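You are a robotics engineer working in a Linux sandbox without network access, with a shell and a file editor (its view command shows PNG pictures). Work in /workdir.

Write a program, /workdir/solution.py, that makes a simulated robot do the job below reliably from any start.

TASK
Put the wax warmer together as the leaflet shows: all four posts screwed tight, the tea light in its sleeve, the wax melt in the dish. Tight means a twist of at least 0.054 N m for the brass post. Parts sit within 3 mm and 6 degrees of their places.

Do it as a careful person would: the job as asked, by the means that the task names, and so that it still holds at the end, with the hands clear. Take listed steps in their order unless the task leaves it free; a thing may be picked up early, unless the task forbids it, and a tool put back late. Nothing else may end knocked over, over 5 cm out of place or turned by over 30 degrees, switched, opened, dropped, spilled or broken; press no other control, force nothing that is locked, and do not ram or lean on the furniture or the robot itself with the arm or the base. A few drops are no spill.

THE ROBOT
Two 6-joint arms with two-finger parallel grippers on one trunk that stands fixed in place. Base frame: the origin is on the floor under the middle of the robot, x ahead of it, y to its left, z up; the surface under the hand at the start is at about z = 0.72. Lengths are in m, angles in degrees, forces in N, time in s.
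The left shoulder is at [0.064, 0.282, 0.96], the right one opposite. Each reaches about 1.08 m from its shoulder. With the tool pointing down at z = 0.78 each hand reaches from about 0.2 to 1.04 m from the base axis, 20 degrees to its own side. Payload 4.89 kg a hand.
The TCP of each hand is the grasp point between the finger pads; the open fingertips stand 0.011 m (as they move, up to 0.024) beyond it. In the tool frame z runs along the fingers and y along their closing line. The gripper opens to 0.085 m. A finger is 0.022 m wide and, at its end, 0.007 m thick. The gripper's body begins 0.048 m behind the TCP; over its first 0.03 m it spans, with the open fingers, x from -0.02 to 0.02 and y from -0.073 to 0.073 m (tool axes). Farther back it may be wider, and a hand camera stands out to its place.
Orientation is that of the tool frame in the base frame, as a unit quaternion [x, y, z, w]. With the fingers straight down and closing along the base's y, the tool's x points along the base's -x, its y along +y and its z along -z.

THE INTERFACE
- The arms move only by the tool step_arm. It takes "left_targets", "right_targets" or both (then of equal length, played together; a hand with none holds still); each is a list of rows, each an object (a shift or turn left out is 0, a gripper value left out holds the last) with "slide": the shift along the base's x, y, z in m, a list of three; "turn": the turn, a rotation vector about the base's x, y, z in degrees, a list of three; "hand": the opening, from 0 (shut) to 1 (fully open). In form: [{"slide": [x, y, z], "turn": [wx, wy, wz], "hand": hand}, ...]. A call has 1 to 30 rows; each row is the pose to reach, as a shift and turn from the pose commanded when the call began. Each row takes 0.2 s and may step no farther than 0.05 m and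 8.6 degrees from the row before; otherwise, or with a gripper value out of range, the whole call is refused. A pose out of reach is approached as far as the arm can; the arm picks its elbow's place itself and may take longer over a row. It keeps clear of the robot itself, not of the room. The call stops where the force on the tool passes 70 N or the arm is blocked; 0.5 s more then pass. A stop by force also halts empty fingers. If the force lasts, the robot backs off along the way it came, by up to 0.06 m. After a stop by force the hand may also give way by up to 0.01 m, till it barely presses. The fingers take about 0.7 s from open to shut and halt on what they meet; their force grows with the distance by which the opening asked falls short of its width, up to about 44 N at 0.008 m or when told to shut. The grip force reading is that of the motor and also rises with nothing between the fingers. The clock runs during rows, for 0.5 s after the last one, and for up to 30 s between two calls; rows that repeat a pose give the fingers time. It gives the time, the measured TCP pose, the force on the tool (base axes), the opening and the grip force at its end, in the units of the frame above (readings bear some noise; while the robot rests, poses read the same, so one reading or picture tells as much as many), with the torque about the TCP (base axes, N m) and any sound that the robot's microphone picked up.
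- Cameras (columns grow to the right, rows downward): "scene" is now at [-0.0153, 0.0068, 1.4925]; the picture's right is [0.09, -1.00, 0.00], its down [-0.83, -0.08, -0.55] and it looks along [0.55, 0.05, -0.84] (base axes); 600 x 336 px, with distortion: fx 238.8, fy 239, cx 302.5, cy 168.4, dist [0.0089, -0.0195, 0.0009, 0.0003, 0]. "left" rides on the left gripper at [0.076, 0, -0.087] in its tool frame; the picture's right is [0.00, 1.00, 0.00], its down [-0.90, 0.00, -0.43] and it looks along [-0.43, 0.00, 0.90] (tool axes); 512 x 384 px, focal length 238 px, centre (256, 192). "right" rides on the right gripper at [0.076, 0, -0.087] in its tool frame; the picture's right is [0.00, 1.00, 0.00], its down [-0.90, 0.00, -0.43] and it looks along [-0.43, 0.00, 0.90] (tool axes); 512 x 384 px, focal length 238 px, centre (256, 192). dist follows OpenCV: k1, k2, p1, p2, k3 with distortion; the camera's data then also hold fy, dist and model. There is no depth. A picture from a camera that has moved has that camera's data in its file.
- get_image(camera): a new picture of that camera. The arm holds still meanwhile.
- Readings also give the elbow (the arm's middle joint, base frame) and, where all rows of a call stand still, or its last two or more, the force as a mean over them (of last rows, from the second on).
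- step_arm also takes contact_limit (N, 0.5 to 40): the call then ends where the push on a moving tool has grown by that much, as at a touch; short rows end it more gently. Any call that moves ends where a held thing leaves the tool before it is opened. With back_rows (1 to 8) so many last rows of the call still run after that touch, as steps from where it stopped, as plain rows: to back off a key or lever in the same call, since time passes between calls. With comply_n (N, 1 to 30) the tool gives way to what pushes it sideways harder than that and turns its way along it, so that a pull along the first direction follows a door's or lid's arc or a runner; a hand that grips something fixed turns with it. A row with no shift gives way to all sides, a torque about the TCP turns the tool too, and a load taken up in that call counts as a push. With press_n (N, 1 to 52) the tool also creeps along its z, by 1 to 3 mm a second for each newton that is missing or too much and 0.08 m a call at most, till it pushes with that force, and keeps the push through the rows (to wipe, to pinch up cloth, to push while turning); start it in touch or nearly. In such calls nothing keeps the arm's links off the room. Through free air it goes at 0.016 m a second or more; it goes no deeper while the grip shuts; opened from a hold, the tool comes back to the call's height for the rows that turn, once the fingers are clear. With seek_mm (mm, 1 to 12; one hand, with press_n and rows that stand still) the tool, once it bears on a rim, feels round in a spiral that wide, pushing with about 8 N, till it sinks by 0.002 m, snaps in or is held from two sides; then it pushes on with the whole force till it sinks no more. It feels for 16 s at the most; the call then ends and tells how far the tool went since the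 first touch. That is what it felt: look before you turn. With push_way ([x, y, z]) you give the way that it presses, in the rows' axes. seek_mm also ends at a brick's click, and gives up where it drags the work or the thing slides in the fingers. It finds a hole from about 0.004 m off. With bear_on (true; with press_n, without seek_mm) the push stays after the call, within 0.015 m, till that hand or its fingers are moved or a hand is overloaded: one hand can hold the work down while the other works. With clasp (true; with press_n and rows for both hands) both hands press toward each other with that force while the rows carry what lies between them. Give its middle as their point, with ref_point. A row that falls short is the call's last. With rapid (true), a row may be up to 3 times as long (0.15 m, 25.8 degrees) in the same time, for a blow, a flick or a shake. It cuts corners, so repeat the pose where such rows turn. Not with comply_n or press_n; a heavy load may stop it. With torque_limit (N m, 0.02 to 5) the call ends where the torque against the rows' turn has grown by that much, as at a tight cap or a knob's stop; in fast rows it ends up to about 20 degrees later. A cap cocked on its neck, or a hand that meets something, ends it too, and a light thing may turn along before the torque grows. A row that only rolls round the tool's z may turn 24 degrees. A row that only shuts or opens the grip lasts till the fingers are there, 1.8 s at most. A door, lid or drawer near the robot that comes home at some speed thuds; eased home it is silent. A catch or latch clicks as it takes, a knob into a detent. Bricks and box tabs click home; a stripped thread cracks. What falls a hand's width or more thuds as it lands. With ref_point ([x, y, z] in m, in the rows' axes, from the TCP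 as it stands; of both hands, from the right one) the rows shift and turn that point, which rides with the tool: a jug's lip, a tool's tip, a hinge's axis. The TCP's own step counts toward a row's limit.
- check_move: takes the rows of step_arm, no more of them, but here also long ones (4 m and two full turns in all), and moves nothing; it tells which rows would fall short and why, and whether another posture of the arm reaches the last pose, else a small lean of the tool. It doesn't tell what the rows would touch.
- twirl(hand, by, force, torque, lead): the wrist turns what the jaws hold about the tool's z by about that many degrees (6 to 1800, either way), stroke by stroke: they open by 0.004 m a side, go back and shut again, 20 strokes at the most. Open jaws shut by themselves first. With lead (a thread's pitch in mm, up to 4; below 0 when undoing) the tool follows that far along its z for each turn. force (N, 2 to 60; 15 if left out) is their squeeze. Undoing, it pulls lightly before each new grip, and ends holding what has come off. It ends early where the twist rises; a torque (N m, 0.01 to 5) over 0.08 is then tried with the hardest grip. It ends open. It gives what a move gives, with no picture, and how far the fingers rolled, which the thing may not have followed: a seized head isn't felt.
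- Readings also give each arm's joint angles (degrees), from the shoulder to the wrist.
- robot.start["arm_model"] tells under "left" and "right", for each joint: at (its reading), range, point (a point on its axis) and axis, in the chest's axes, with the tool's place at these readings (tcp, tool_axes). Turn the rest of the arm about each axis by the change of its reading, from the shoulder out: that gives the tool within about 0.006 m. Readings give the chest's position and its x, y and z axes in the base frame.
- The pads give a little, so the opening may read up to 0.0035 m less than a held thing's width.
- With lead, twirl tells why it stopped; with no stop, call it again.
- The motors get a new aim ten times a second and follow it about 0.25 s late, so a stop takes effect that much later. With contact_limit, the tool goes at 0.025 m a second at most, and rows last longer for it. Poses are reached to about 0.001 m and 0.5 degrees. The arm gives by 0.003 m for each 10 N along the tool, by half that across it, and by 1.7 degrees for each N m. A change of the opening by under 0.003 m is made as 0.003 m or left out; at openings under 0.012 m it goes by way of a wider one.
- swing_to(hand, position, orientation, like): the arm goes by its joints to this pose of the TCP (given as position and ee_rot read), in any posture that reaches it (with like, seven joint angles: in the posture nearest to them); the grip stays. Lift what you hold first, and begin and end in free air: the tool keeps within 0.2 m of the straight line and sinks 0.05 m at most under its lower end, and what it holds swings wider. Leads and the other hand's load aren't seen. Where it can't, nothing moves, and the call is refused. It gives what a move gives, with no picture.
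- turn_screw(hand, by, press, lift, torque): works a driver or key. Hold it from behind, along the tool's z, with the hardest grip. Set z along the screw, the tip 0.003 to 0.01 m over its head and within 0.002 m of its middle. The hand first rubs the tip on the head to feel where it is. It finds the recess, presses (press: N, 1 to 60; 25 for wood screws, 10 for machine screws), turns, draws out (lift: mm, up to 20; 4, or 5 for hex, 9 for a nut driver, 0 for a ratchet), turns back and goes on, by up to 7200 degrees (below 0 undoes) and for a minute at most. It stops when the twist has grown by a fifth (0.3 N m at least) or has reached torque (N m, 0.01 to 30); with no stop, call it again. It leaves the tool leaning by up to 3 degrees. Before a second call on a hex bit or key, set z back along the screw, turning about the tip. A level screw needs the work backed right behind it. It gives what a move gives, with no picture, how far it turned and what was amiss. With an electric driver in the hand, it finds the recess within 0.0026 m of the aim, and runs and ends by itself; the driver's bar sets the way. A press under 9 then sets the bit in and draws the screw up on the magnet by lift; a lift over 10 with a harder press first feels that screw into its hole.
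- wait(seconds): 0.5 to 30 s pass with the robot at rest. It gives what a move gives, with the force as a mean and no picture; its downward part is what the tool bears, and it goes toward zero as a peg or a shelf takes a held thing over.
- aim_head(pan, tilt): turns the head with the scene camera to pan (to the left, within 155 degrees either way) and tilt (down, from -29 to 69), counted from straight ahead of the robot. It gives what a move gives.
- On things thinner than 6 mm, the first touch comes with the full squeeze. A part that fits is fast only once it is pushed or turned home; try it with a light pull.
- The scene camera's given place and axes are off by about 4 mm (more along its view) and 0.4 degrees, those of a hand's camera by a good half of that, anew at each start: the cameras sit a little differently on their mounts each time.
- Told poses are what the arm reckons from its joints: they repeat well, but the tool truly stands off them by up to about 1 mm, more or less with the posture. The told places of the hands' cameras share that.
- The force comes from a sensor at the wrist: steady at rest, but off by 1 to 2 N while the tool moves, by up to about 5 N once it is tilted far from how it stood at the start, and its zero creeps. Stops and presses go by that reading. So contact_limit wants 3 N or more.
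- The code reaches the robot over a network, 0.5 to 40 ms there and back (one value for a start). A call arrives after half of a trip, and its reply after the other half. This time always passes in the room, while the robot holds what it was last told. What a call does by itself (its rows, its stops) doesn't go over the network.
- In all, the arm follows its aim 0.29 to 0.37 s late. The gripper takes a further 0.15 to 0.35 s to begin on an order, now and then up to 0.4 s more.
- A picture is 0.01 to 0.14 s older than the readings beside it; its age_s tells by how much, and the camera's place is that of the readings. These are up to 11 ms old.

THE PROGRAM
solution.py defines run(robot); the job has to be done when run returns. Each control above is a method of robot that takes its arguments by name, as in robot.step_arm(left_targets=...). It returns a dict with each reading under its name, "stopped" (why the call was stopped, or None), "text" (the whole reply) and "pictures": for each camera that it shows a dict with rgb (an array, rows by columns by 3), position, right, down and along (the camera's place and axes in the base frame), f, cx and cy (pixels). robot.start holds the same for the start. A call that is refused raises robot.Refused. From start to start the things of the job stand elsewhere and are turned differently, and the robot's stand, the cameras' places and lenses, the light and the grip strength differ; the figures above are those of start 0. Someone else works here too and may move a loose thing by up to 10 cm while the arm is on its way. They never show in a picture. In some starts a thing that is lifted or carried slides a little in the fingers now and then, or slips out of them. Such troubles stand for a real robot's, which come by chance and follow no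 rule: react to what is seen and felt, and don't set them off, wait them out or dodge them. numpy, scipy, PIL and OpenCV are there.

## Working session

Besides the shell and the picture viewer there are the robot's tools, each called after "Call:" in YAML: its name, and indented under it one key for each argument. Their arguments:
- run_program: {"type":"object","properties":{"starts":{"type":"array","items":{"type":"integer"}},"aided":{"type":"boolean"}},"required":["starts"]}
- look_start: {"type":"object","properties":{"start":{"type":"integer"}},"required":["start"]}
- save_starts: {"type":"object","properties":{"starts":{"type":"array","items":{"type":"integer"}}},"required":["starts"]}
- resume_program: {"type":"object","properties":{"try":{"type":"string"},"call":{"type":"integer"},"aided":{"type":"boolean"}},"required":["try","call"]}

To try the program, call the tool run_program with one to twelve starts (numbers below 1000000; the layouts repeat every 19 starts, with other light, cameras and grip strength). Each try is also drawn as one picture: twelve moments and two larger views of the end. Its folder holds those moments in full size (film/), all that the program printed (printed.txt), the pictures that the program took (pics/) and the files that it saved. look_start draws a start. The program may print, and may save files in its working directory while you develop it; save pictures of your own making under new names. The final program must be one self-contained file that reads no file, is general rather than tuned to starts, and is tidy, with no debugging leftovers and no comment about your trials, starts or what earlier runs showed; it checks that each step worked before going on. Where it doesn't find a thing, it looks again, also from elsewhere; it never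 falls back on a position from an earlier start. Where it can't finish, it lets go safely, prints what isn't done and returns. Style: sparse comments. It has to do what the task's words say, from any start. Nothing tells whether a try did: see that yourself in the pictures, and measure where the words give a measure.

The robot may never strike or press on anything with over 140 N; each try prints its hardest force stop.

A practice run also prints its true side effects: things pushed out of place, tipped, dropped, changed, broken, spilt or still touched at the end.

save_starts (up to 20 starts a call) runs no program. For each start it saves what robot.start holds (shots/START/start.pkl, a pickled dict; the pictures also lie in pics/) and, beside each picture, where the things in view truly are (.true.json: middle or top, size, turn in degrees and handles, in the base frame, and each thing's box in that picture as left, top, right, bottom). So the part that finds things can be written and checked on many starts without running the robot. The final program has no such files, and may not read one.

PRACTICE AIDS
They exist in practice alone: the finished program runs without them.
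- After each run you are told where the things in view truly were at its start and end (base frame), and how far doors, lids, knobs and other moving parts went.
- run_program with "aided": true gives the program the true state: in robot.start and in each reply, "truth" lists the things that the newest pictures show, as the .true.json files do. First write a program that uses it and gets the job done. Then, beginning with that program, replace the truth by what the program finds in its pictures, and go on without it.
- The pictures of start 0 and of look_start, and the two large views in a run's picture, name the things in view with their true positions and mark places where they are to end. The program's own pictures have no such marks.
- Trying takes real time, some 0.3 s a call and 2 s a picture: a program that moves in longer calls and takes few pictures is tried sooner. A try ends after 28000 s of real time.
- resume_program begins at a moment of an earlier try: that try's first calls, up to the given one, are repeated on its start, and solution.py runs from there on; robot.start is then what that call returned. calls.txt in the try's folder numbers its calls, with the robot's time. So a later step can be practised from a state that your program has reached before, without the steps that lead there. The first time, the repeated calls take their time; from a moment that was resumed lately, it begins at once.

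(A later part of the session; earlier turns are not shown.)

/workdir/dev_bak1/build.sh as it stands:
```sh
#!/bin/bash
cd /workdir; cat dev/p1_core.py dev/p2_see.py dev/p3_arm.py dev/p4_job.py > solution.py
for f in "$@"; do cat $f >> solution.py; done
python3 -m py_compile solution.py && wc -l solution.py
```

```bash
cd /workdir; ls; ls dev; wc -l dev/*.py; cat dev/build.sh; cat dev/wrap.py; cat dev/drop.py; cat dev/ev.py
```

```text
__pycache__
dev
dev_bak1
pics
runs
shots
solution.py
start0
tab.py
a1.py
a2.py
base0.py
build.sh
d1.py
drop.py
e1.py
e2.py
e3.py
e4.py
e5.py
e6.py
e7.py
ev.py
geo.py
ins.py
last.sh
lib.py
m1.py
mont.py
old_p1.py
old_p2.py
old_p3.py
p1_core.py
p2_see.py
p3_arm.py
p4_bench.py
p5_job.py
pk.py
s1.py
tw.py
v5.py
wrap.py
   119 dev/a1.py
   130 dev/a2.py
    53 dev/base0.py
    34 dev/d1.py
    29 dev/drop.py
    29 dev/e1.py
    26 dev/e2.py
    39 dev/e3.py
    18 dev/e4.py
     9 dev/e5.py
    27 dev/e6.py
    15 dev/e7.py
    25 dev/ev.py
    20 dev/geo.py
    12 dev/ins.py
    82 dev/lib.py
    26 dev/m1.py
    16 dev/mont.py
   131 dev/old_p1.py
   208 dev/old_p2.py
   203 dev/old_p3.py
   156 dev/p1_core.py
   251 dev/p2_see.py
   208 dev/p3_arm.py
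   172 dev/p4_bench.py
   549 dev/p5_job.py
    10 dev/pk.py
    20 dev/s1.py
    19 dev/tw.py
    20 dev/v5.py
    83 dev/wrap.py
  2739 total
#!/bin/bash
cd /workdir; cat dev/p1_core.py dev/p2_see.py dev/p3_arm.py dev/p4_bench.py dev/p5_job.py > solution.py
for f in "$@"; do cat $f >> solution.py; done
python3 -m py_compile solution.py && wc -l solution.py


# ---- dev wrapper
import pickle, traceback, sys, time
_N = {'tea light': 'tea light', 'sleeve': 'amber glass sleeve', 'top ring': 'top ring', 'dish': 'melt dish', 'wax melt': 'wax melt', 'base': 'warmer base', 'post': 'brass post'}
np.set_printoptions(precision=1, suppress=True, linewidth=220)
class _D: n = 0; truth = []; job = None; last = {}; r = None
def log(*a):
    t = _D.job.arm.state['t'] if _D.job else 0
    with open('log.txt', 'a') as f: f.write('%6.1f ' % t + ' '.join(str(x) for x in a) + '\n')
_print = print
def print(*a):
    log('PRINT', *a, 'call', _D.r.calls)
    if not a[0].startswith(('Post', 'The ')) or 'assembled' in a[0]: _print(*a)
class _R:
    def __init__(s, r): s.r = r; s.start = r.start; s.Refused = r.Refused; s.calls = 0; _D.r = s
    def __getattr__(s, k):
        def f(**a):
            r = getattr(s.r, k)(**a); s.calls += 1
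            for l in r.get('text', '').split('\n'):
                if 'sound' in l or 'heard' in l or 'microphone' in l: log('SOUND', l)
            if k == 'get_image':
                cam = a['camera']; q = dict(r['pictures'][cam]); q['truth'] = _D.truth = r.get('truth', []); j = _D.job
                q['state'] = {x: v for x, v in j.arm.state.items() if x not in ('pictures', 'arm_model', 'truth')}
                q['rgb'] = cv2.imencode('.png', q['rgb'])[1]; q['lens'] = j.lens; q['job'] = _dump(j)
                tag = '_'.join([fr.name for fr in traceback.extract_stack() if fr.name in vars(Job) and fr.name not in ('look', 'persist', 'tour', 'assemble')][-2:])
                pickle.dump(q, open('%03d_%s.pkl' % (_D.n, tag), 'wb')); log('pic', _D.n, tag, 'call', s.calls); _D.n += 1
                for t in _D.truth:
                    if t['name'] in _N.values() and t['name'] != 'brass post' or 'leaflet' in t['name']:
                        o = _D.last.get(t['name'])
                        if o and gap(o['centre'], t['centre']) > 0.006: log('   truth moved', t['name'], o['centre'], t['centre'], o.get('yaw'), t.get('yaw'), 'tilt', t.get('tilt'))
                        _D.last[t['name']] = t
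            elif r.get('stopped') and ('contact_limit' not in a and 'torque_limit' not in a or 'left the tool' in r['stopped']): log('STOP', r['stopped'], 'call', s.calls)
            return r
        return f
def _dump(j):
    T = lambda t: t and (t.position, t.axes, t.support)
    b = j.bench
    return dict(floor=b.floor, rack=T(b.rack), leaflet=T(b.leaflet), base=T(b.base), stock=list(b.stock), posts=dict(b.posts), loose={k: T(v) for k, v in b.loose.items()}, fitted=list(b.fitted), held=T(j.held), holding=j.holding, astray=dict(b.astray), load=j.arm.load)
def _err(t, name=None):
    if not isinstance(t, Thing): return t
    name = name or next((k for k, m in MODELS.items() if m.shape is t.model.shape), 'base' if t.model.colour is CLAY else 'rack')
    c = [x for x in _D.truth if x['name'] == _N.get(name)]
    s = '%s s%.2f %s tilt %.1f' % (name, t.support, np.round(t.position * 1000, 1), np.degrees(np.arccos(min(1, t.axes[2, 2]))))
    if c:
        m = t.at([0, 0, PARTS[name].height / 2 if name in PARTS else 0.013])
        x = min(c, key=lambda x: gap(x['centre'], m))
        s += ' err %s true tilt %s' % ((m - x['centre']) * 1000, x.get('tilt', 0))
        if name in ('base', 'top ring'): s += ' yaw %.0f' % np.degrees(wrap(t.yaw - rad(x['yaw'] + 45), QUARTER))
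    return s
def _trace(cls, name, after):
    f = getattr(cls, name); static = isinstance(vars(cls)[name], staticmethod)
    def w(*a, **k):
        t0 = time.process_time(); r = f(*a, **k); dt = time.process_time() - t0
        log(name, after(a[0], a[1:], r), 'cpu %.0f' % dt if dt > 5 else ''); return r
    setattr(cls, name, staticmethod(w) if static else w)
_trace(Job, 'find_rack', lambda s, a, r: (s.bench.rack.position * 1000, round(s.bench.rack.support, 2), s.bench.leaflet.position * 1000, round(np.degrees(s.bench.leaflet.yaw)), round(s.bench.leaflet.support, 2)))
_trace(Job, 'calibrate', lambda s, a, r: ((s.lens[0] - [0.076, 0, -0.087]) * 1000, round(s.bench.floor, 4)))
_trace(Bench, 'survey', lambda s, a, r: '; '.join(k + ' %.2f' % v.support + _err(v).partition('err')[2].partition('true')[0] for k, v in s.loose.items()))
_trace(Bench, 'make_out', lambda s, a, r: '%d views %s' % (len(a[1]), _err(r)))
_trace(Job, 'sight', lambda s, a, r: _err(r)); _trace(Job, 'sight_again', lambda s, a, r: _err(r))
_trace(Job, 'best', lambda s, a, r: 'room %.3f tool %s heading %.0f' % (r[1], np.round(np.array(a[2][r[0]])[:, 2] * 10), np.degrees(bearing(-np.array(a[2][r[0]])[:, 0]))))
_trace(Job, 'plan_grasp', lambda s, a, r: '%s at %s pitch %.0f w %.3f room %.3f' % (a[0], r.position * 1000, np.degrees(np.arctan2(r.axes[:, 2] @ way(np.array(QUARTER / 2)), -r.axes[2, 2])), r.width, r.room))
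_trace(Arm, 'touch', lambda s, a, r: (r, (s.position - a[0]) * 1000, s.reading('ft_force'), s.width))
_trace(Arm, 'close', lambda s, a, r: (r, s.reading('finger_force')))
_trace(Job, 'pick', lambda s, a, r: a[0]); _trace(Job, 'place', lambda s, a, r: r); _trace(Job, 'set_down', lambda s, a, r: a); _trace(Job, 'make_room', lambda s, a, r: r)
_stir = Arm.stir
def _stir2(s):
    p = s.position; _stir(s); log('stir', (s.position - p) * 1000, s.reading('ft_force'))
Arm.stir = _stir2
_rows = Arm.rows
def _rows2(s, rows, **k):
    r = _rows(s, rows, **k)
    if 'press_n' in k and 'turn' in rows[-1]: log('   turn', len(rows), rows[-1]['turn'][2], bool(r['stopped']), 'h %.0f' % np.degrees(s.unfold(s.position, s.axes)[5]), 'M', s.reading('moment')[2], 'z %.4f' % s.position[2], s.reading('ft_force'))
    return r
Arm.rows = _rows2
_init = Job.__init__
def _init2(s, robot): _init(s, robot); _D.job = s
Job.__init__ = _init2
_run = run
def run(robot):
    try: _run(_R(robot))
    except Exception: log(traceback.format_exc()); _print(traceback.format_exc()[-200:])

# ---- dev: forced drops
_DROP = {'post': 0.3, 'tea light': 0.7, 'sleeve': 0.7, 'top ring': 0.7, 'dish': 0.7, 'wax melt': 0.7}; _LAST = 0
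_place = Job.place
def _place2(s, *a):
    arm, bench, name = s.arm, s.bench, s.holding
    key = (name, len(bench.posts))
    if not hasattr(s, 'dropped'): s.dropped = set(); s.rng = np.random.default_rng(int(abs(s.lens[0][0]) * 1e7))
    if key not in s.dropped:
        s.dropped.add(key)
        if s.rng.uniform() < _DROP.get(name, 0):
            share = s.rng.uniform(0, 1) ** 1.5
            now = s.carried().position
            above = 0.03 if name == 'post' else max(0.103 - PARTS[name].seat, 0.008) + 0.025
            goal = arm.position + bench.seat(name, 0).position + above * UP - now
            try:
                stops = arm.route(bench.obstacles(), goal, arm.axes, arm.width)
                k = share * (len(stops) - 1); i = int(k)
                arm.follow(stops[:i + 1] + [stops[i] + (k - i) * (stops[i + 1] - stops[i])])
            except NoWay: share = 0
            log('FORCED DROP', name, 'share %.2f' % share, s.carried().position * 1000)
            arm.open(PARTS[name].grip + 0.01); arm.rows([{'slide': [0, 0, 0.03]}] * 3); arm.close(); s.check_hold()
    return _place(s, *a)
Job.place = _place2
_persist = Job.persist
def _persist2(s, *a):
    _persist(s, *a)
    if _LAST and len(s.bench.posts) >= _LAST: raise Trouble('dev end')
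Job.persist = _persist2
import re,sys
# event summary per run
for d in sys.argv[1:]:
    print('==',d); o=''
    for l in open(d+'/log.txt'):
        t=l.split()[0] if l.split() else ''; t=t.split('.')[0]
        if 'FORCED' in l: o+='\n  %s DROP %s'%(t,re.search(r'DROP (.*) \[',l)[1].replace('share ',''))
        elif 'make_out' in l:
            m=re.search(r'(\d) views (?:.*? s(\S+) \[.*\s(\S+)\s*\] tilt (\S+)(?: err \[(.*?)\] true tilt (\S+))?|None)',l)
            if m[2]: o+=' {%s s%s z%s t%s/%s e%s}'%(m[1],m[2],m[3].split('.')[0],m[4].split('.')[0],m[6],m[5] and '%.1f'%max(abs(float(x)) for x in m[5].split()))
            else: o+=' {None}'
        elif 'PRINT' in l:
            x=re.search(r'PRINT (.*) call',l)[1]
            if x.startswith('Post'): o+=' P%s'%x.split()[4][2:]
            elif 'in its place' in x: o+=' OK:%s,%s'%(x.split()[1],x.split()[-3])
            elif 'FORCED' in last or 'close (0.0,' in last and 'left the' in x: pass
            else: o+=' <%s %s>'%(t,x.replace('Trouble: ','')[:60])
        elif 'STOP' in l: o+=' <%s STOP %s>'%(t,l.split('STOP')[1][:70].strip())
        elif 'SOUND' in l: o+=' <%s %s>'%(t,l.split('SOUND')[1].strip()[:50])
        elif ' stir ' in l: o+=' ~%.0f'%float(re.search(r'\[(.*?)\]',l)[1].split()[2])
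        elif ' set_down ' in l: o+=' DOWN'
        elif 'make_room True' in l: o+=' ROOM'
        elif 'Error' in l: o+=' '+l
        last=l
    print(o[:1500])
```

```bash
cd /workdir; cat dev/p1_core.py
```

```text
"""Assembles the wax warmer: posts, tea light, sleeve, top ring, dish, wax melt."""
from collections import namedtuple
from copy import copy
from dataclasses import dataclass, replace
from itertools import chain, product

import cv2
import numpy as np
from scipy import ndimage
from scipy.optimize import least_squares
from scipy.spatial.transform import Rotation

UP = np.array([0.0, 0.0, 1.0])
DOWN = np.diag([-1.0, 1.0, -1.0])
QUARTER = np.pi / 2
rad = np.radians


class Trouble(Exception):
    """A step did not work out."""


class NoWay(Trouble):
    """The arm cannot get there, and has not moved."""


def turn(vector):
    return Rotation.from_rotvec(vector).as_matrix()


def spin(angle):
    return turn([0.0, 0.0, angle])


def aim(heading, pitch=0.0):
    """Tool axes: fingers down, camera looking along heading, fingertips swung that way by pitch."""
    return spin(heading) @ turn([0.0, -pitch, 0.0]) @ DOWN


def way(angle):
    return np.stack([np.cos(angle), np.sin(angle), np.zeros_like(angle)], -1)


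def bearing(vector):
    return np.arctan2(vector[..., 1], vector[..., 0])


def wrap(angle, period=2 * np.pi):
    return (angle + period / 2) % period - period / 2


def unit(vector):
    return vector / np.maximum(np.linalg.norm(vector, axis=-1, keepdims=True), 1e-12)


def gap(a, b):
    return float(np.hypot(*(np.asarray(a)[:2] - np.asarray(b)[:2])))


def circle(radius, z, count=12):
    return radius * way(np.arange(count) * 2 * np.pi / count) + z * UP


def lattice(xs, ys, zs):
    return np.stack(np.meshgrid(xs, ys, zs, indexing='ij'), -1).reshape(-1, 3).astype(float)


def ticks(half, step):
    return np.arange(-int(half / step), int(half / step) + 1) * step


def spins(half, step):
    """Rotation vectors about the vertical, up to so many degrees either way."""
    return rad(lattice(0, 0, ticks(half, step)))


def tipped(heading, lean):
    """Axes whose z leans from the vertical toward the heading."""
    return spin(heading) @ turn([0.0, lean, 0.0])


# ---------------------------------------------------------------- the kit (m)

BENCH = 0.72
BASE_RADIUS, BASE_TOP, COLLAR_TOP = 0.0517, 0.020, 0.026
HOLES = circle(0.040, BASE_TOP, 4)
POST_RADIUS, POST_LENGTH, STUD, SHOULDER, STUD_DROP = 0.006, 0.091, 0.008, 0.081, 0.0045
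SLOTS, RACK_TOP = lattice(0, [-0.072, -0.024, 0.024, 0.072], 0.004), 0.028
SHEET = turn([0.0, rad(27), 0.0])
TIGHT = 0.054

# Colours as log(red / green), log(blue / green) and log brightness against the bench, and their spreads.
CLAY = (0.47, -0.31, 0.0), (0.11, 0.11, 9.0)
WOOD = (0.20, -0.32, 0.0), (0.07, 0.12, 9.0)
AMBER = (0.24, -0.33, 0.0), (0.10, 0.15, 9.0)
BRASS = (0.24, -0.62, 0.0), (0.08, 0.26, 9.0)
PURPLE = (0.20, 0.33, 0.0), (0.09, 0.13, 9.0)
WHITE = (0.025, -0.03, 0.42), (0.05, 0.05, 0.17)
CREAM = (0.03, -0.055, 0.20), (0.025, 0.028, 0.17)

# shape: cylinders (x, y, radius, bottom, top), the flat ones being mere circles.
# face: points that show the colour; around: points that do not.
Model = namedtuple('Model', 'shape colour face around')


def post_shape(x, y, foot, hidden=STUD):
    return [(x, y, 0.0058, foot + hidden, foot + SHOULDER), (x, y, 0.003, foot + SHOULDER, foot + 0.087)]


def sheet_spots(grow):
    """Points on (or, grown, around) the three large clay-coloured pictures of the leaflet."""
    spots = [(-0.1, 0.048, 0.027, 0.027), (0.15, 0.213, 0.036, 0.019), (0.1, 0.068, 0.016, 0.003),
             (0.1, 0.023, 0.016, 0.002)]
    dial = circle(1.0, 0.0)
    return np.vstack([np.c_[dial[:, 2], y + (a + grow) * dial[:, 0], z + (b + grow) * dial[:, 1]]
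                      for y, z, a, b in spots]) @ SHEET.T


MODELS = {
    'base': Model([(0, 0, BASE_RADIUS, 0, BASE_TOP), (0, 0, 0.0225, BASE_TOP, COLLAR_TOP),
                   (0, 0, 0.0205, COLLAR_TOP, COLLAR_TOP)], CLAY,
                  np.vstack([circle(0.045, BASE_TOP), circle(0.008, BASE_TOP)]), circle(0.068, 0.01, 16)),
    'post': Model(post_shape(0, 0, 0) + [(0, 0, 0.0023, 0.0005, STUD), (0, 0, 0.0015, 0.087, POST_LENGTH)], BRASS,
                  lattice(0, 0, np.linspace(0.012, 0.078, 12)), lattice(0, [-0.014, 0.014], np.linspace(0, 0.09, 7))),
    'tea light': Model([(0, 0, 0.019, 0, 0.0157)], WHITE,
                       np.vstack([circle(0.007, 0.016, 6), circle(0.014, 0.016)]), circle(0.028, 0.016, 16)),
    'sleeve': Model([(0, 0, 0.027, 0, 0.046), (0, 0, 0.024, 0.046, 0.046)], AMBER,
                    np.vstack([circle(0.022, 0.038), circle(0.022, 0.02)]), circle(0.05, 0.023, 16)),
    'top ring': Model([(0, 0, BASE_RADIUS, 0, 0.015), (0, 0, 0.0235, 0.015, 0.015)]
                      + [(x, y, 0.0035, 0.015, 0.015) for x, y, _ in HOLES], CLAY,
                      np.vstack([circle(0.031, 0.015), circle(0.046, 0.015)]),
                      np.vstack([circle(0.066, 0.008), circle(0.005, 0.008)])),
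    'dish': Model([(0, 0, 0.029, 0.008, 0.024), (0, 0, 0.0255, 0.024, 0.024)], CREAM,
                  np.vstack([circle(0.01, 0.018, 6), circle(0.026, 0.022, 16)]), circle(0.042, 0.016, 16)),
    'wax melt': Model([(0, 0, 0.0153, 0, 0.02)], PURPLE,
                      np.vstack([circle(0.004, 0.01, 4), circle(0.01, 0.01, 8)]), circle(0.03, 0.01, 16)),
    'rack': Model([], WOOD, lattice([-0.011, 0.0], [-0.088, -0.048, -0.036, 0.0, 0.036, 0.048, 0.088], 0.022),
                  np.vstack([lattice([-0.04, 0.04], np.linspace(-0.09, 0.09, 5), 0.0),
                             lattice([-0.02, -0.01, 0.0], [-0.116, -0.108, 0.125], 0.018)])),
    'leaflet': Model([], CLAY, sheet_spots(0.0), sheet_spots(0.014)),
}

# grip: width between the pads; tips: height of the fingertips on the part; seat: height of its foot when fitted;
# rim: how much higher it rests when it misses its seat.
Part = namedtuple('Part', 'radius height grip tips seat rim')
PARTS = {
    'post': Part(POST_RADIUS, POST_LENGTH, 0.012, 0.054, BASE_TOP - STUD_DROP, STUD_DROP),
    'tea light': Part(0.019, 0.016, 0.038, 0.0072, 0.020, 0.006),
    'sleeve': Part(0.027, 0.046, 0.054, 0.024, 0.020, 0.006),
    'top ring': Part(0.052, 0.015, 0.031, 0.002, 0.092, 0.010),
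    'dish': Part(0.029, 0.024, 0.058, 0.010, 0.099, 0.008),
    'wax melt': Part(0.016, 0.020, 0.032, 0.011, 0.113, 0.010),
}

# thing: the part, turned to suit; position and axes: the tool's in that part's frame; width: the opening to go in with.
Grasp = namedtuple('Grasp', 'thing position axes width room')
```

```bash
cd /workdir; cat dev/p2_see.py
```

```text
# ---------------------------------------------------------------- seeing

@dataclass
class Thing:
    model: Model
    position: np.ndarray
    axes: np.ndarray
    support: float = 0.0

    @property
    def yaw(self):
        return float(bearing(self.axes[:, 0]))

    @property
    def upright(self):
        return self.axes[2, 2] > 0.9

    @property
    def middle(self):
        return self.at(self.model.face.mean(0))

    def at(self, local):
        return self.position + np.asarray(local, float) @ self.axes.T

    def moved(self, change):
        """Shifted by the first three numbers and turned about its middle by the last three."""
        twist = turn(change[3:])
        return Thing(self.model, self.middle + change[:3] - twist @ (self.middle - self.position), twist @ self.axes)


def camera_pose(picture):
    axes = np.array([picture[key] for key in ('right', 'down', 'along')], float).T
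    return np.array(picture['position'], float), Rotation.from_matrix(axes).as_matrix()


class View:
    """One picture; blockers are spheres (x, y, z, radius) that stand in its way."""
    EDGE = 0.025

    def __init__(self, picture, pose=None, blockers=()):
        self.position, self.axes = pose or camera_pose(picture)
        self.focal = np.array([picture['f'], picture.get('fy', picture['f'])], float)
        self.centre = np.array([picture['cx'], picture['cy']], float) - 0.5
        self.dist = np.array(picture.get('dist', np.zeros(5)), float)
        rgb = cv2.GaussianBlur(np.asarray(picture['rgb'], np.float32)[..., :3], (0, 0), 0.6) + 6
        self.clear = np.zeros(rgb.shape[:2], np.float32)
        self.clear[4:-4, 4:-4] = 1
        for sphere in blockers:
            self.hide(sphere[:3] + circle(sphere[3], 0.0) @ self.axes.T)

        opponent = rgb @ np.array([[0.33, 1.2, 0.6], [0.34, -1.2, 0.6], [0.33, 0, -1.2]], np.float32)
        level = cv2.GaussianBlur(opponent[..., 0], (0, 0), 5)[..., None] + 15
        self.slopes = [cv2.Scharr(opponent, -1, *order, scale=1 / 32) / level for order in ((1, 0), (0, 1))]
        grain = ((self.slopes[0] + 1j * self.slopes[1]) ** 2).sum(-1)
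        grain /= np.abs(grain) + self.EDGE ** 2
        self.grain = np.dstack([grain.real, grain.imag]).astype(np.float32)

        self.tint = np.log(rgb) @ np.array([[1, 0, 1 / 3], [-1, -1, 1 / 3], [0, 1, 1 / 3]], np.float32)
        bench = self.read(self.tint, self.project(lattice(np.arange(0.3, 0.8, 0.01), np.arange(-0.4, 0.4, 0.01), BENCH)))
        grey = bench[(np.hypot(bench[:, 0], bench[:, 1]) < 0.2) & (bench[:, 2] > 4.2)]
        if len(grey):
            self.tint -= np.median(grey, axis=0)

    def hide(self, corners):
        corners = corners[(corners - self.position) @ self.axes[:, 2] > 0.005]
        if len(corners) > 2:
            cv2.fillConvexPoly(self.clear, cv2.convexHull(self.project(corners).round().astype(np.int32)), 0)

    def project(self, points):
        local = (points - self.position) @ self.axes
        flat = local[..., :2] / np.maximum(local[..., 2:], 1e-3)
        k1, k2, p1, p2, k3 = self.dist
        x, y, r2 = flat[..., 0], flat[..., 1], np.minimum((flat ** 2).sum(-1), 2.5)
        bent = flat * (1 + r2 * (k1 + r2 * (k2 + r2 * k3)))[..., None]
        bent += np.stack([2 * p1 * x * y + p2 * (r2 + 2 * x * x), p1 * (r2 + 2 * y * y) + 2 * p2 * x * y], -1)
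        return np.clip(bent * self.focal + self.centre, -1e4, 1e4)

    @staticmethod
    def read(image, pixels):
        grid = np.ascontiguousarray(pixels.reshape(len(pixels), -1, 2), np.float32)
        return cv2.remap(image, grid, None, cv2.INTER_LINEAR).reshape(pixels.shape[:-1] + image.shape[2:])

    def likeness(self, model, positions, axes):
        """How well the colours suit the model at each position, from 0 to 1."""
        if len(positions) > 20000:
            return np.concatenate([self.likeness(model, some, axes) for some in np.array_split(positions, 2)])
        pixels = [self.project(positions[:, None] + points @ axes.T) for points in (model.face, model.around)]
        tints, seen = ([self.read(image, each) for each in pixels] for image in (self.tint, self.clear))
        ground = np.median(np.where(seen[1][..., None] > 0, tints[1], 0), axis=1, keepdims=True)
        colour, spread = model.colour
        colour = colour + np.clip(ground, [-0.04, -0.04, -1], [0.04, 0.04, 1])
        face, around = ((np.exp(-0.5 * (((tint - colour) / spread) ** 2).sum(-1)) * mask).sum(1)
                        / np.maximum(mask.sum(1), 0.7 * mask.shape[1]) for tint, mask in zip(tints, seen))
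        return face * (1 - around) ** 2

    def votes(self, colour, points):
        """Whether each point shows the colour (1), does not (-9) or is out of sight (0)."""
        match = ndimage.binary_closing((((self.tint - colour[0]) / colour[1]) ** 2).sum(-1) < 1.9, iterations=2)
        return self.read(np.where(match, 1, -9).astype(np.float32) * self.clear, self.project(points))

    def outline(self, thing, cover=()):
        """The thing's visible edges: points, their pixels and their normals in the picture."""
        eye = (self.position - thing.position) @ thing.axes
        step = 2.2 * np.linalg.norm(eye) / self.focal[0]
        points, tangents = [], []
        for x, y, radius, bottom, top in thing.model.shape:
            angles = np.linspace(0, 2 * np.pi, max(12, int(np.sqrt(radius * 0.012) * 2 * np.pi / step)), endpoint=False)
            for z in {bottom, top}:
                points.append(radius * way(angles) + [x, y, z])
                tangents.append(way(angles + np.pi / 2))
            heights = np.arange(bottom + step, top - step / 2, 1.5 * step)
            toward = eye - [x, y, 0]
            half = np.arccos(min(1.0, radius / max(np.hypot(*toward[:2]), 1e-6)))
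            for side in (-half, half):
                points.append(radius * way(bearing(toward) + side) + [x, y, 0] + heights[:, None] * UP)
                tangents.append(np.tile(UP, (len(heights), 1)))
        points, tangents = thing.at(np.vstack(points)), np.vstack(tangents) @ thing.axes.T
        keep = self.read(self.clear, self.project(points)) > 0.5
        for other in (thing, *cover):
            keep &= ~self.behind(other, points)
        points, tangents = points[keep], tangents[keep]
        pixels = self.project(points)
        along = unit(self.project(points + 1e-4 * tangents) - pixels)
        return points, pixels, along[:, ::-1] * [1, -1]

    def behind(self, thing, points):
        local = (points - thing.position) @ thing.axes
        rays = (self.position - thing.position) @ thing.axes - local
        rays[:, 2] += 1e-9
        hidden = np.zeros(len(points), bool)
        for x, y, radius, bottom, top in thing.model.shape:
            if top > bottom:
                ends = np.sort((np.array([bottom + 1e-4, top - 1e-4]) - local[:, 2:]) / rays[:, 2:], axis=1)
                first, last, out = np.maximum(ends[:, 0], 0), np.minimum(ends[:, 1], 1), local[:, :2] - [x, y]
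                nearest = np.clip(-(out * rays[:, :2]).sum(1) / ((rays[:, :2] ** 2).sum(1) + 1e-12), first, last)
                hidden |= (first < last) & (np.hypot(*(out + nearest[:, None] * rays[:, :2]).T) < 0.985 * radius)
        return hidden

    def edges(self, pixels, normals, reach):
        """For each sample: how far along its normal the picture's edge lies, and how clear that is."""
        offsets = np.arange(-reach - 0.5, reach + 0.6, 0.5)
        grid = pixels[:, None] + offsets[:, None] * normals[:, None]
        slope = sum(self.read(self.slopes[k], grid) * normals[:, None, k:k + 1] for k in (0, 1))
        profile = np.linalg.norm(slope, axis=-1)
        before, peak, after = profile[:, :-2], profile[:, 1:-1], profile[:, 2:]
        clear = np.where((peak >= before) & (peak > after), peak ** 2 / (peak ** 2 + self.EDGE ** 2), 0)
        best = np.arange(len(pixels)), np.argmax(clear * np.exp(-(offsets[1:-1] / reach) ** 2), axis=1)
        shift = 0.25 * (after - before)[best] / np.maximum((2 * peak - before - after)[best], 1e-6)
        return offsets[1:-1][best[1]] + np.clip(shift, -0.25, 0.25), clear[best]

    def agreement(self, thing, shifts, cover):
        """How well the picture's edges run along the thing's, for each shift of it."""
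        points, _, normals = self.outline(thing, cover)
        if len(points) < 12:
            return np.zeros(len(shifts))
        double = np.c_[normals[:, 0] ** 2 - normals[:, 1] ** 2, 2 * normals[:, 0] * normals[:, 1]]
        return (self.read(self.grain, self.project(points + shifts[:, None])) * double).sum(-1).mean(1)

    def pulls(self, thing, reach, cover):
        """For each edge sample: its miss in pixels, its clearness, and its rate with each way that the thing can move."""
        points, pixels, normals = self.outline(thing, cover)
        if not len(points):
            return np.zeros((0, 8))
        local = (points - thing.position) @ thing.axes
        rates = [((self.project(thing.moved(1e-4 * nudge).at(local)) - pixels) * normals).sum(1) / 1e-4
                 for nudge in np.eye(6)]
        return np.stack([*self.edges(pixels, normals, reach), *rates], 1)


def spot(views, model, places, attitudes=None, count=4):
    """The likeliest poses by colour, well apart; an attitude is a set of axes with the height of the middle."""
    middle = model.face.mean(0)
    attitudes = attitudes or [(np.eye(3), middle[2])]
    starts = [places + height * UP - axes @ middle for axes, height in attitudes]
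    scores = np.array([np.mean([view.likeness(model, start, axes) for view in views], axis=0)
                       for start, (axes, _) in zip(starts, attitudes)])
    found = []
    while len(found) < count and scores.max() > 0.1:
        k, n = np.unravel_index(scores.argmax(), scores.shape)
        found.append(Thing(model, starts[k][n], attitudes[k][0], float(scores[k, n])))
        scores[:, np.linalg.norm(places - places[n], axis=1) < 0.04] = 0
    return found


def scan(views, thing, reach, turns=spins(0, 1), cover=(), rise=0.0):
    """The thing at that turn and shift, within reach sideways and rise upward, at which its edges agree best."""
    step = max(0.0008, 1.2 * np.linalg.norm(views[0].position - thing.position) / views[0].focal[0])
    shifts = lattice(ticks(reach, step), ticks(reach, step), ticks(rise, 2 * step))
    scores = np.array([sum(view.agreement(thing.moved([0, 0, 0, *twist]), shifts, cover) for view in views)
                       for twist in turns])
    k, n = np.unravel_index(scores.argmax(), scores.shape)
    return thing.moved([*shifts[n], *turns[k]])


def fit(views, thing, rise=0.0003, tilt=0.0001, cover=()):
    """Draws the thing onto the pictures' edges; rise and tilt say how far its height and its lean are in doubt."""
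    change, prior = np.zeros(6), 1 / np.square([0.01, 0.01, rise, tilt, tilt, 0.2])
    fitted = thing.moved(change)
    for reach, soft in ((2.5, 1.5), (2.0, 1.0), (1.5, 0.6), (1.5, 0.5), (1.5, 0.5)):
        pulls = np.vstack([view.pulls(fitted, reach, cover) for view in views])
        if len(pulls) < 12:
            return fitted
        misses, clear, rates = pulls[:, 0], pulls[:, 1], pulls[:, 2:]
        weighted = rates.T * clear / (1 + (misses / soft) ** 2)
        change += np.linalg.solve(weighted @ rates + np.diag(prior), weighted @ misses - prior * change)
        fitted = thing.moved(change)
    fitted.support = float(np.mean(clear * (np.abs(misses) < 0.8)))
    return fitted


def carve_posts(views, xs, ys, zs):
    """Likely poses of a post in any attitude: the big lumps of this grid that look like brass from all sides."""
    grid = lattice(xs, ys, zs).reshape(len(xs), -1, 3)
    solid = sum(view.votes(BRASS, grid) for view in views) > 1.5
    labels = ndimage.label(solid.reshape(len(xs), len(ys), len(zs)))[0].reshape(solid.shape)
    found = []
    for label in np.argsort(-np.bincount(labels.ravel())[1:])[:3] + 1:
        lump = grid[labels == label]
        if len(lump) * (xs[1] - xs[0]) ** 3 > 1e-6:
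            along = np.linalg.svd(lump - lump.mean(0), full_matrices=False)[2][0]
            found.append(Thing(MODELS['post'], lump.mean(0) - POST_LENGTH / 2 * along,
                               tipped(bearing(along), np.arccos(along[2]))))
    return found


def right_way_round(views, post, cover):
    """The post or its reverse: the threaded stud is the darker end, and gravity seldom stands a post on its pin."""
    ends = post.at([lattice(0, [-0.0008, 0.0008], [z - 0.001, z + 0.001]) for z in (STUD - 0.004, SHOULDER + 0.004)])
    stud, pin = np.mean([view.read(view.tint, view.project(ends))[..., 2].mean(1) for view in views], axis=0)
    reverse = fit(views, post.moved([0, 0, 0, *np.pi * post.axes[:, 1]]), cover=cover)
    post = fit(views, post, cover=cover)
    post.dbg = reverse.dbg = (pin - stud, post.support - reverse.support)
    return post if pin - stud + 3 * (post.support - reverse.support) + post.axes[2, 2] ** 5 > 0 else reverse


def calibrate(sightings):
    """The hand camera's offset on its mount, from fits of one resting thing; also the thing's place and the misfit."""
    def misfit(unknown):
        errors = list(unknown[:6] / ([0.003] * 3 + [rad(0.3)] * 3))
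        for view, thing in sightings:
            twist = view.axes @ turn(unknown[3:6]) @ view.axes.T
            place = view.position + view.axes @ unknown[:3] + twist @ (thing.position - view.position)
            yaw = bearing(twist @ thing.axes[:, 0])
            errors += [*(place - unknown[6:9]) / 0.0004, wrap(yaw - unknown[9], np.pi / 2) / rad(0.15)]
        return errors

    first = sightings[0][1]
    result = least_squares(misfit, np.r_[np.zeros(6), first.position, first.yaw], x_scale=0.001)
    return result.x[:6], Thing(first.model, result.x[6:9], spin(result.x[9])), np.abs(result.fun).max()
```

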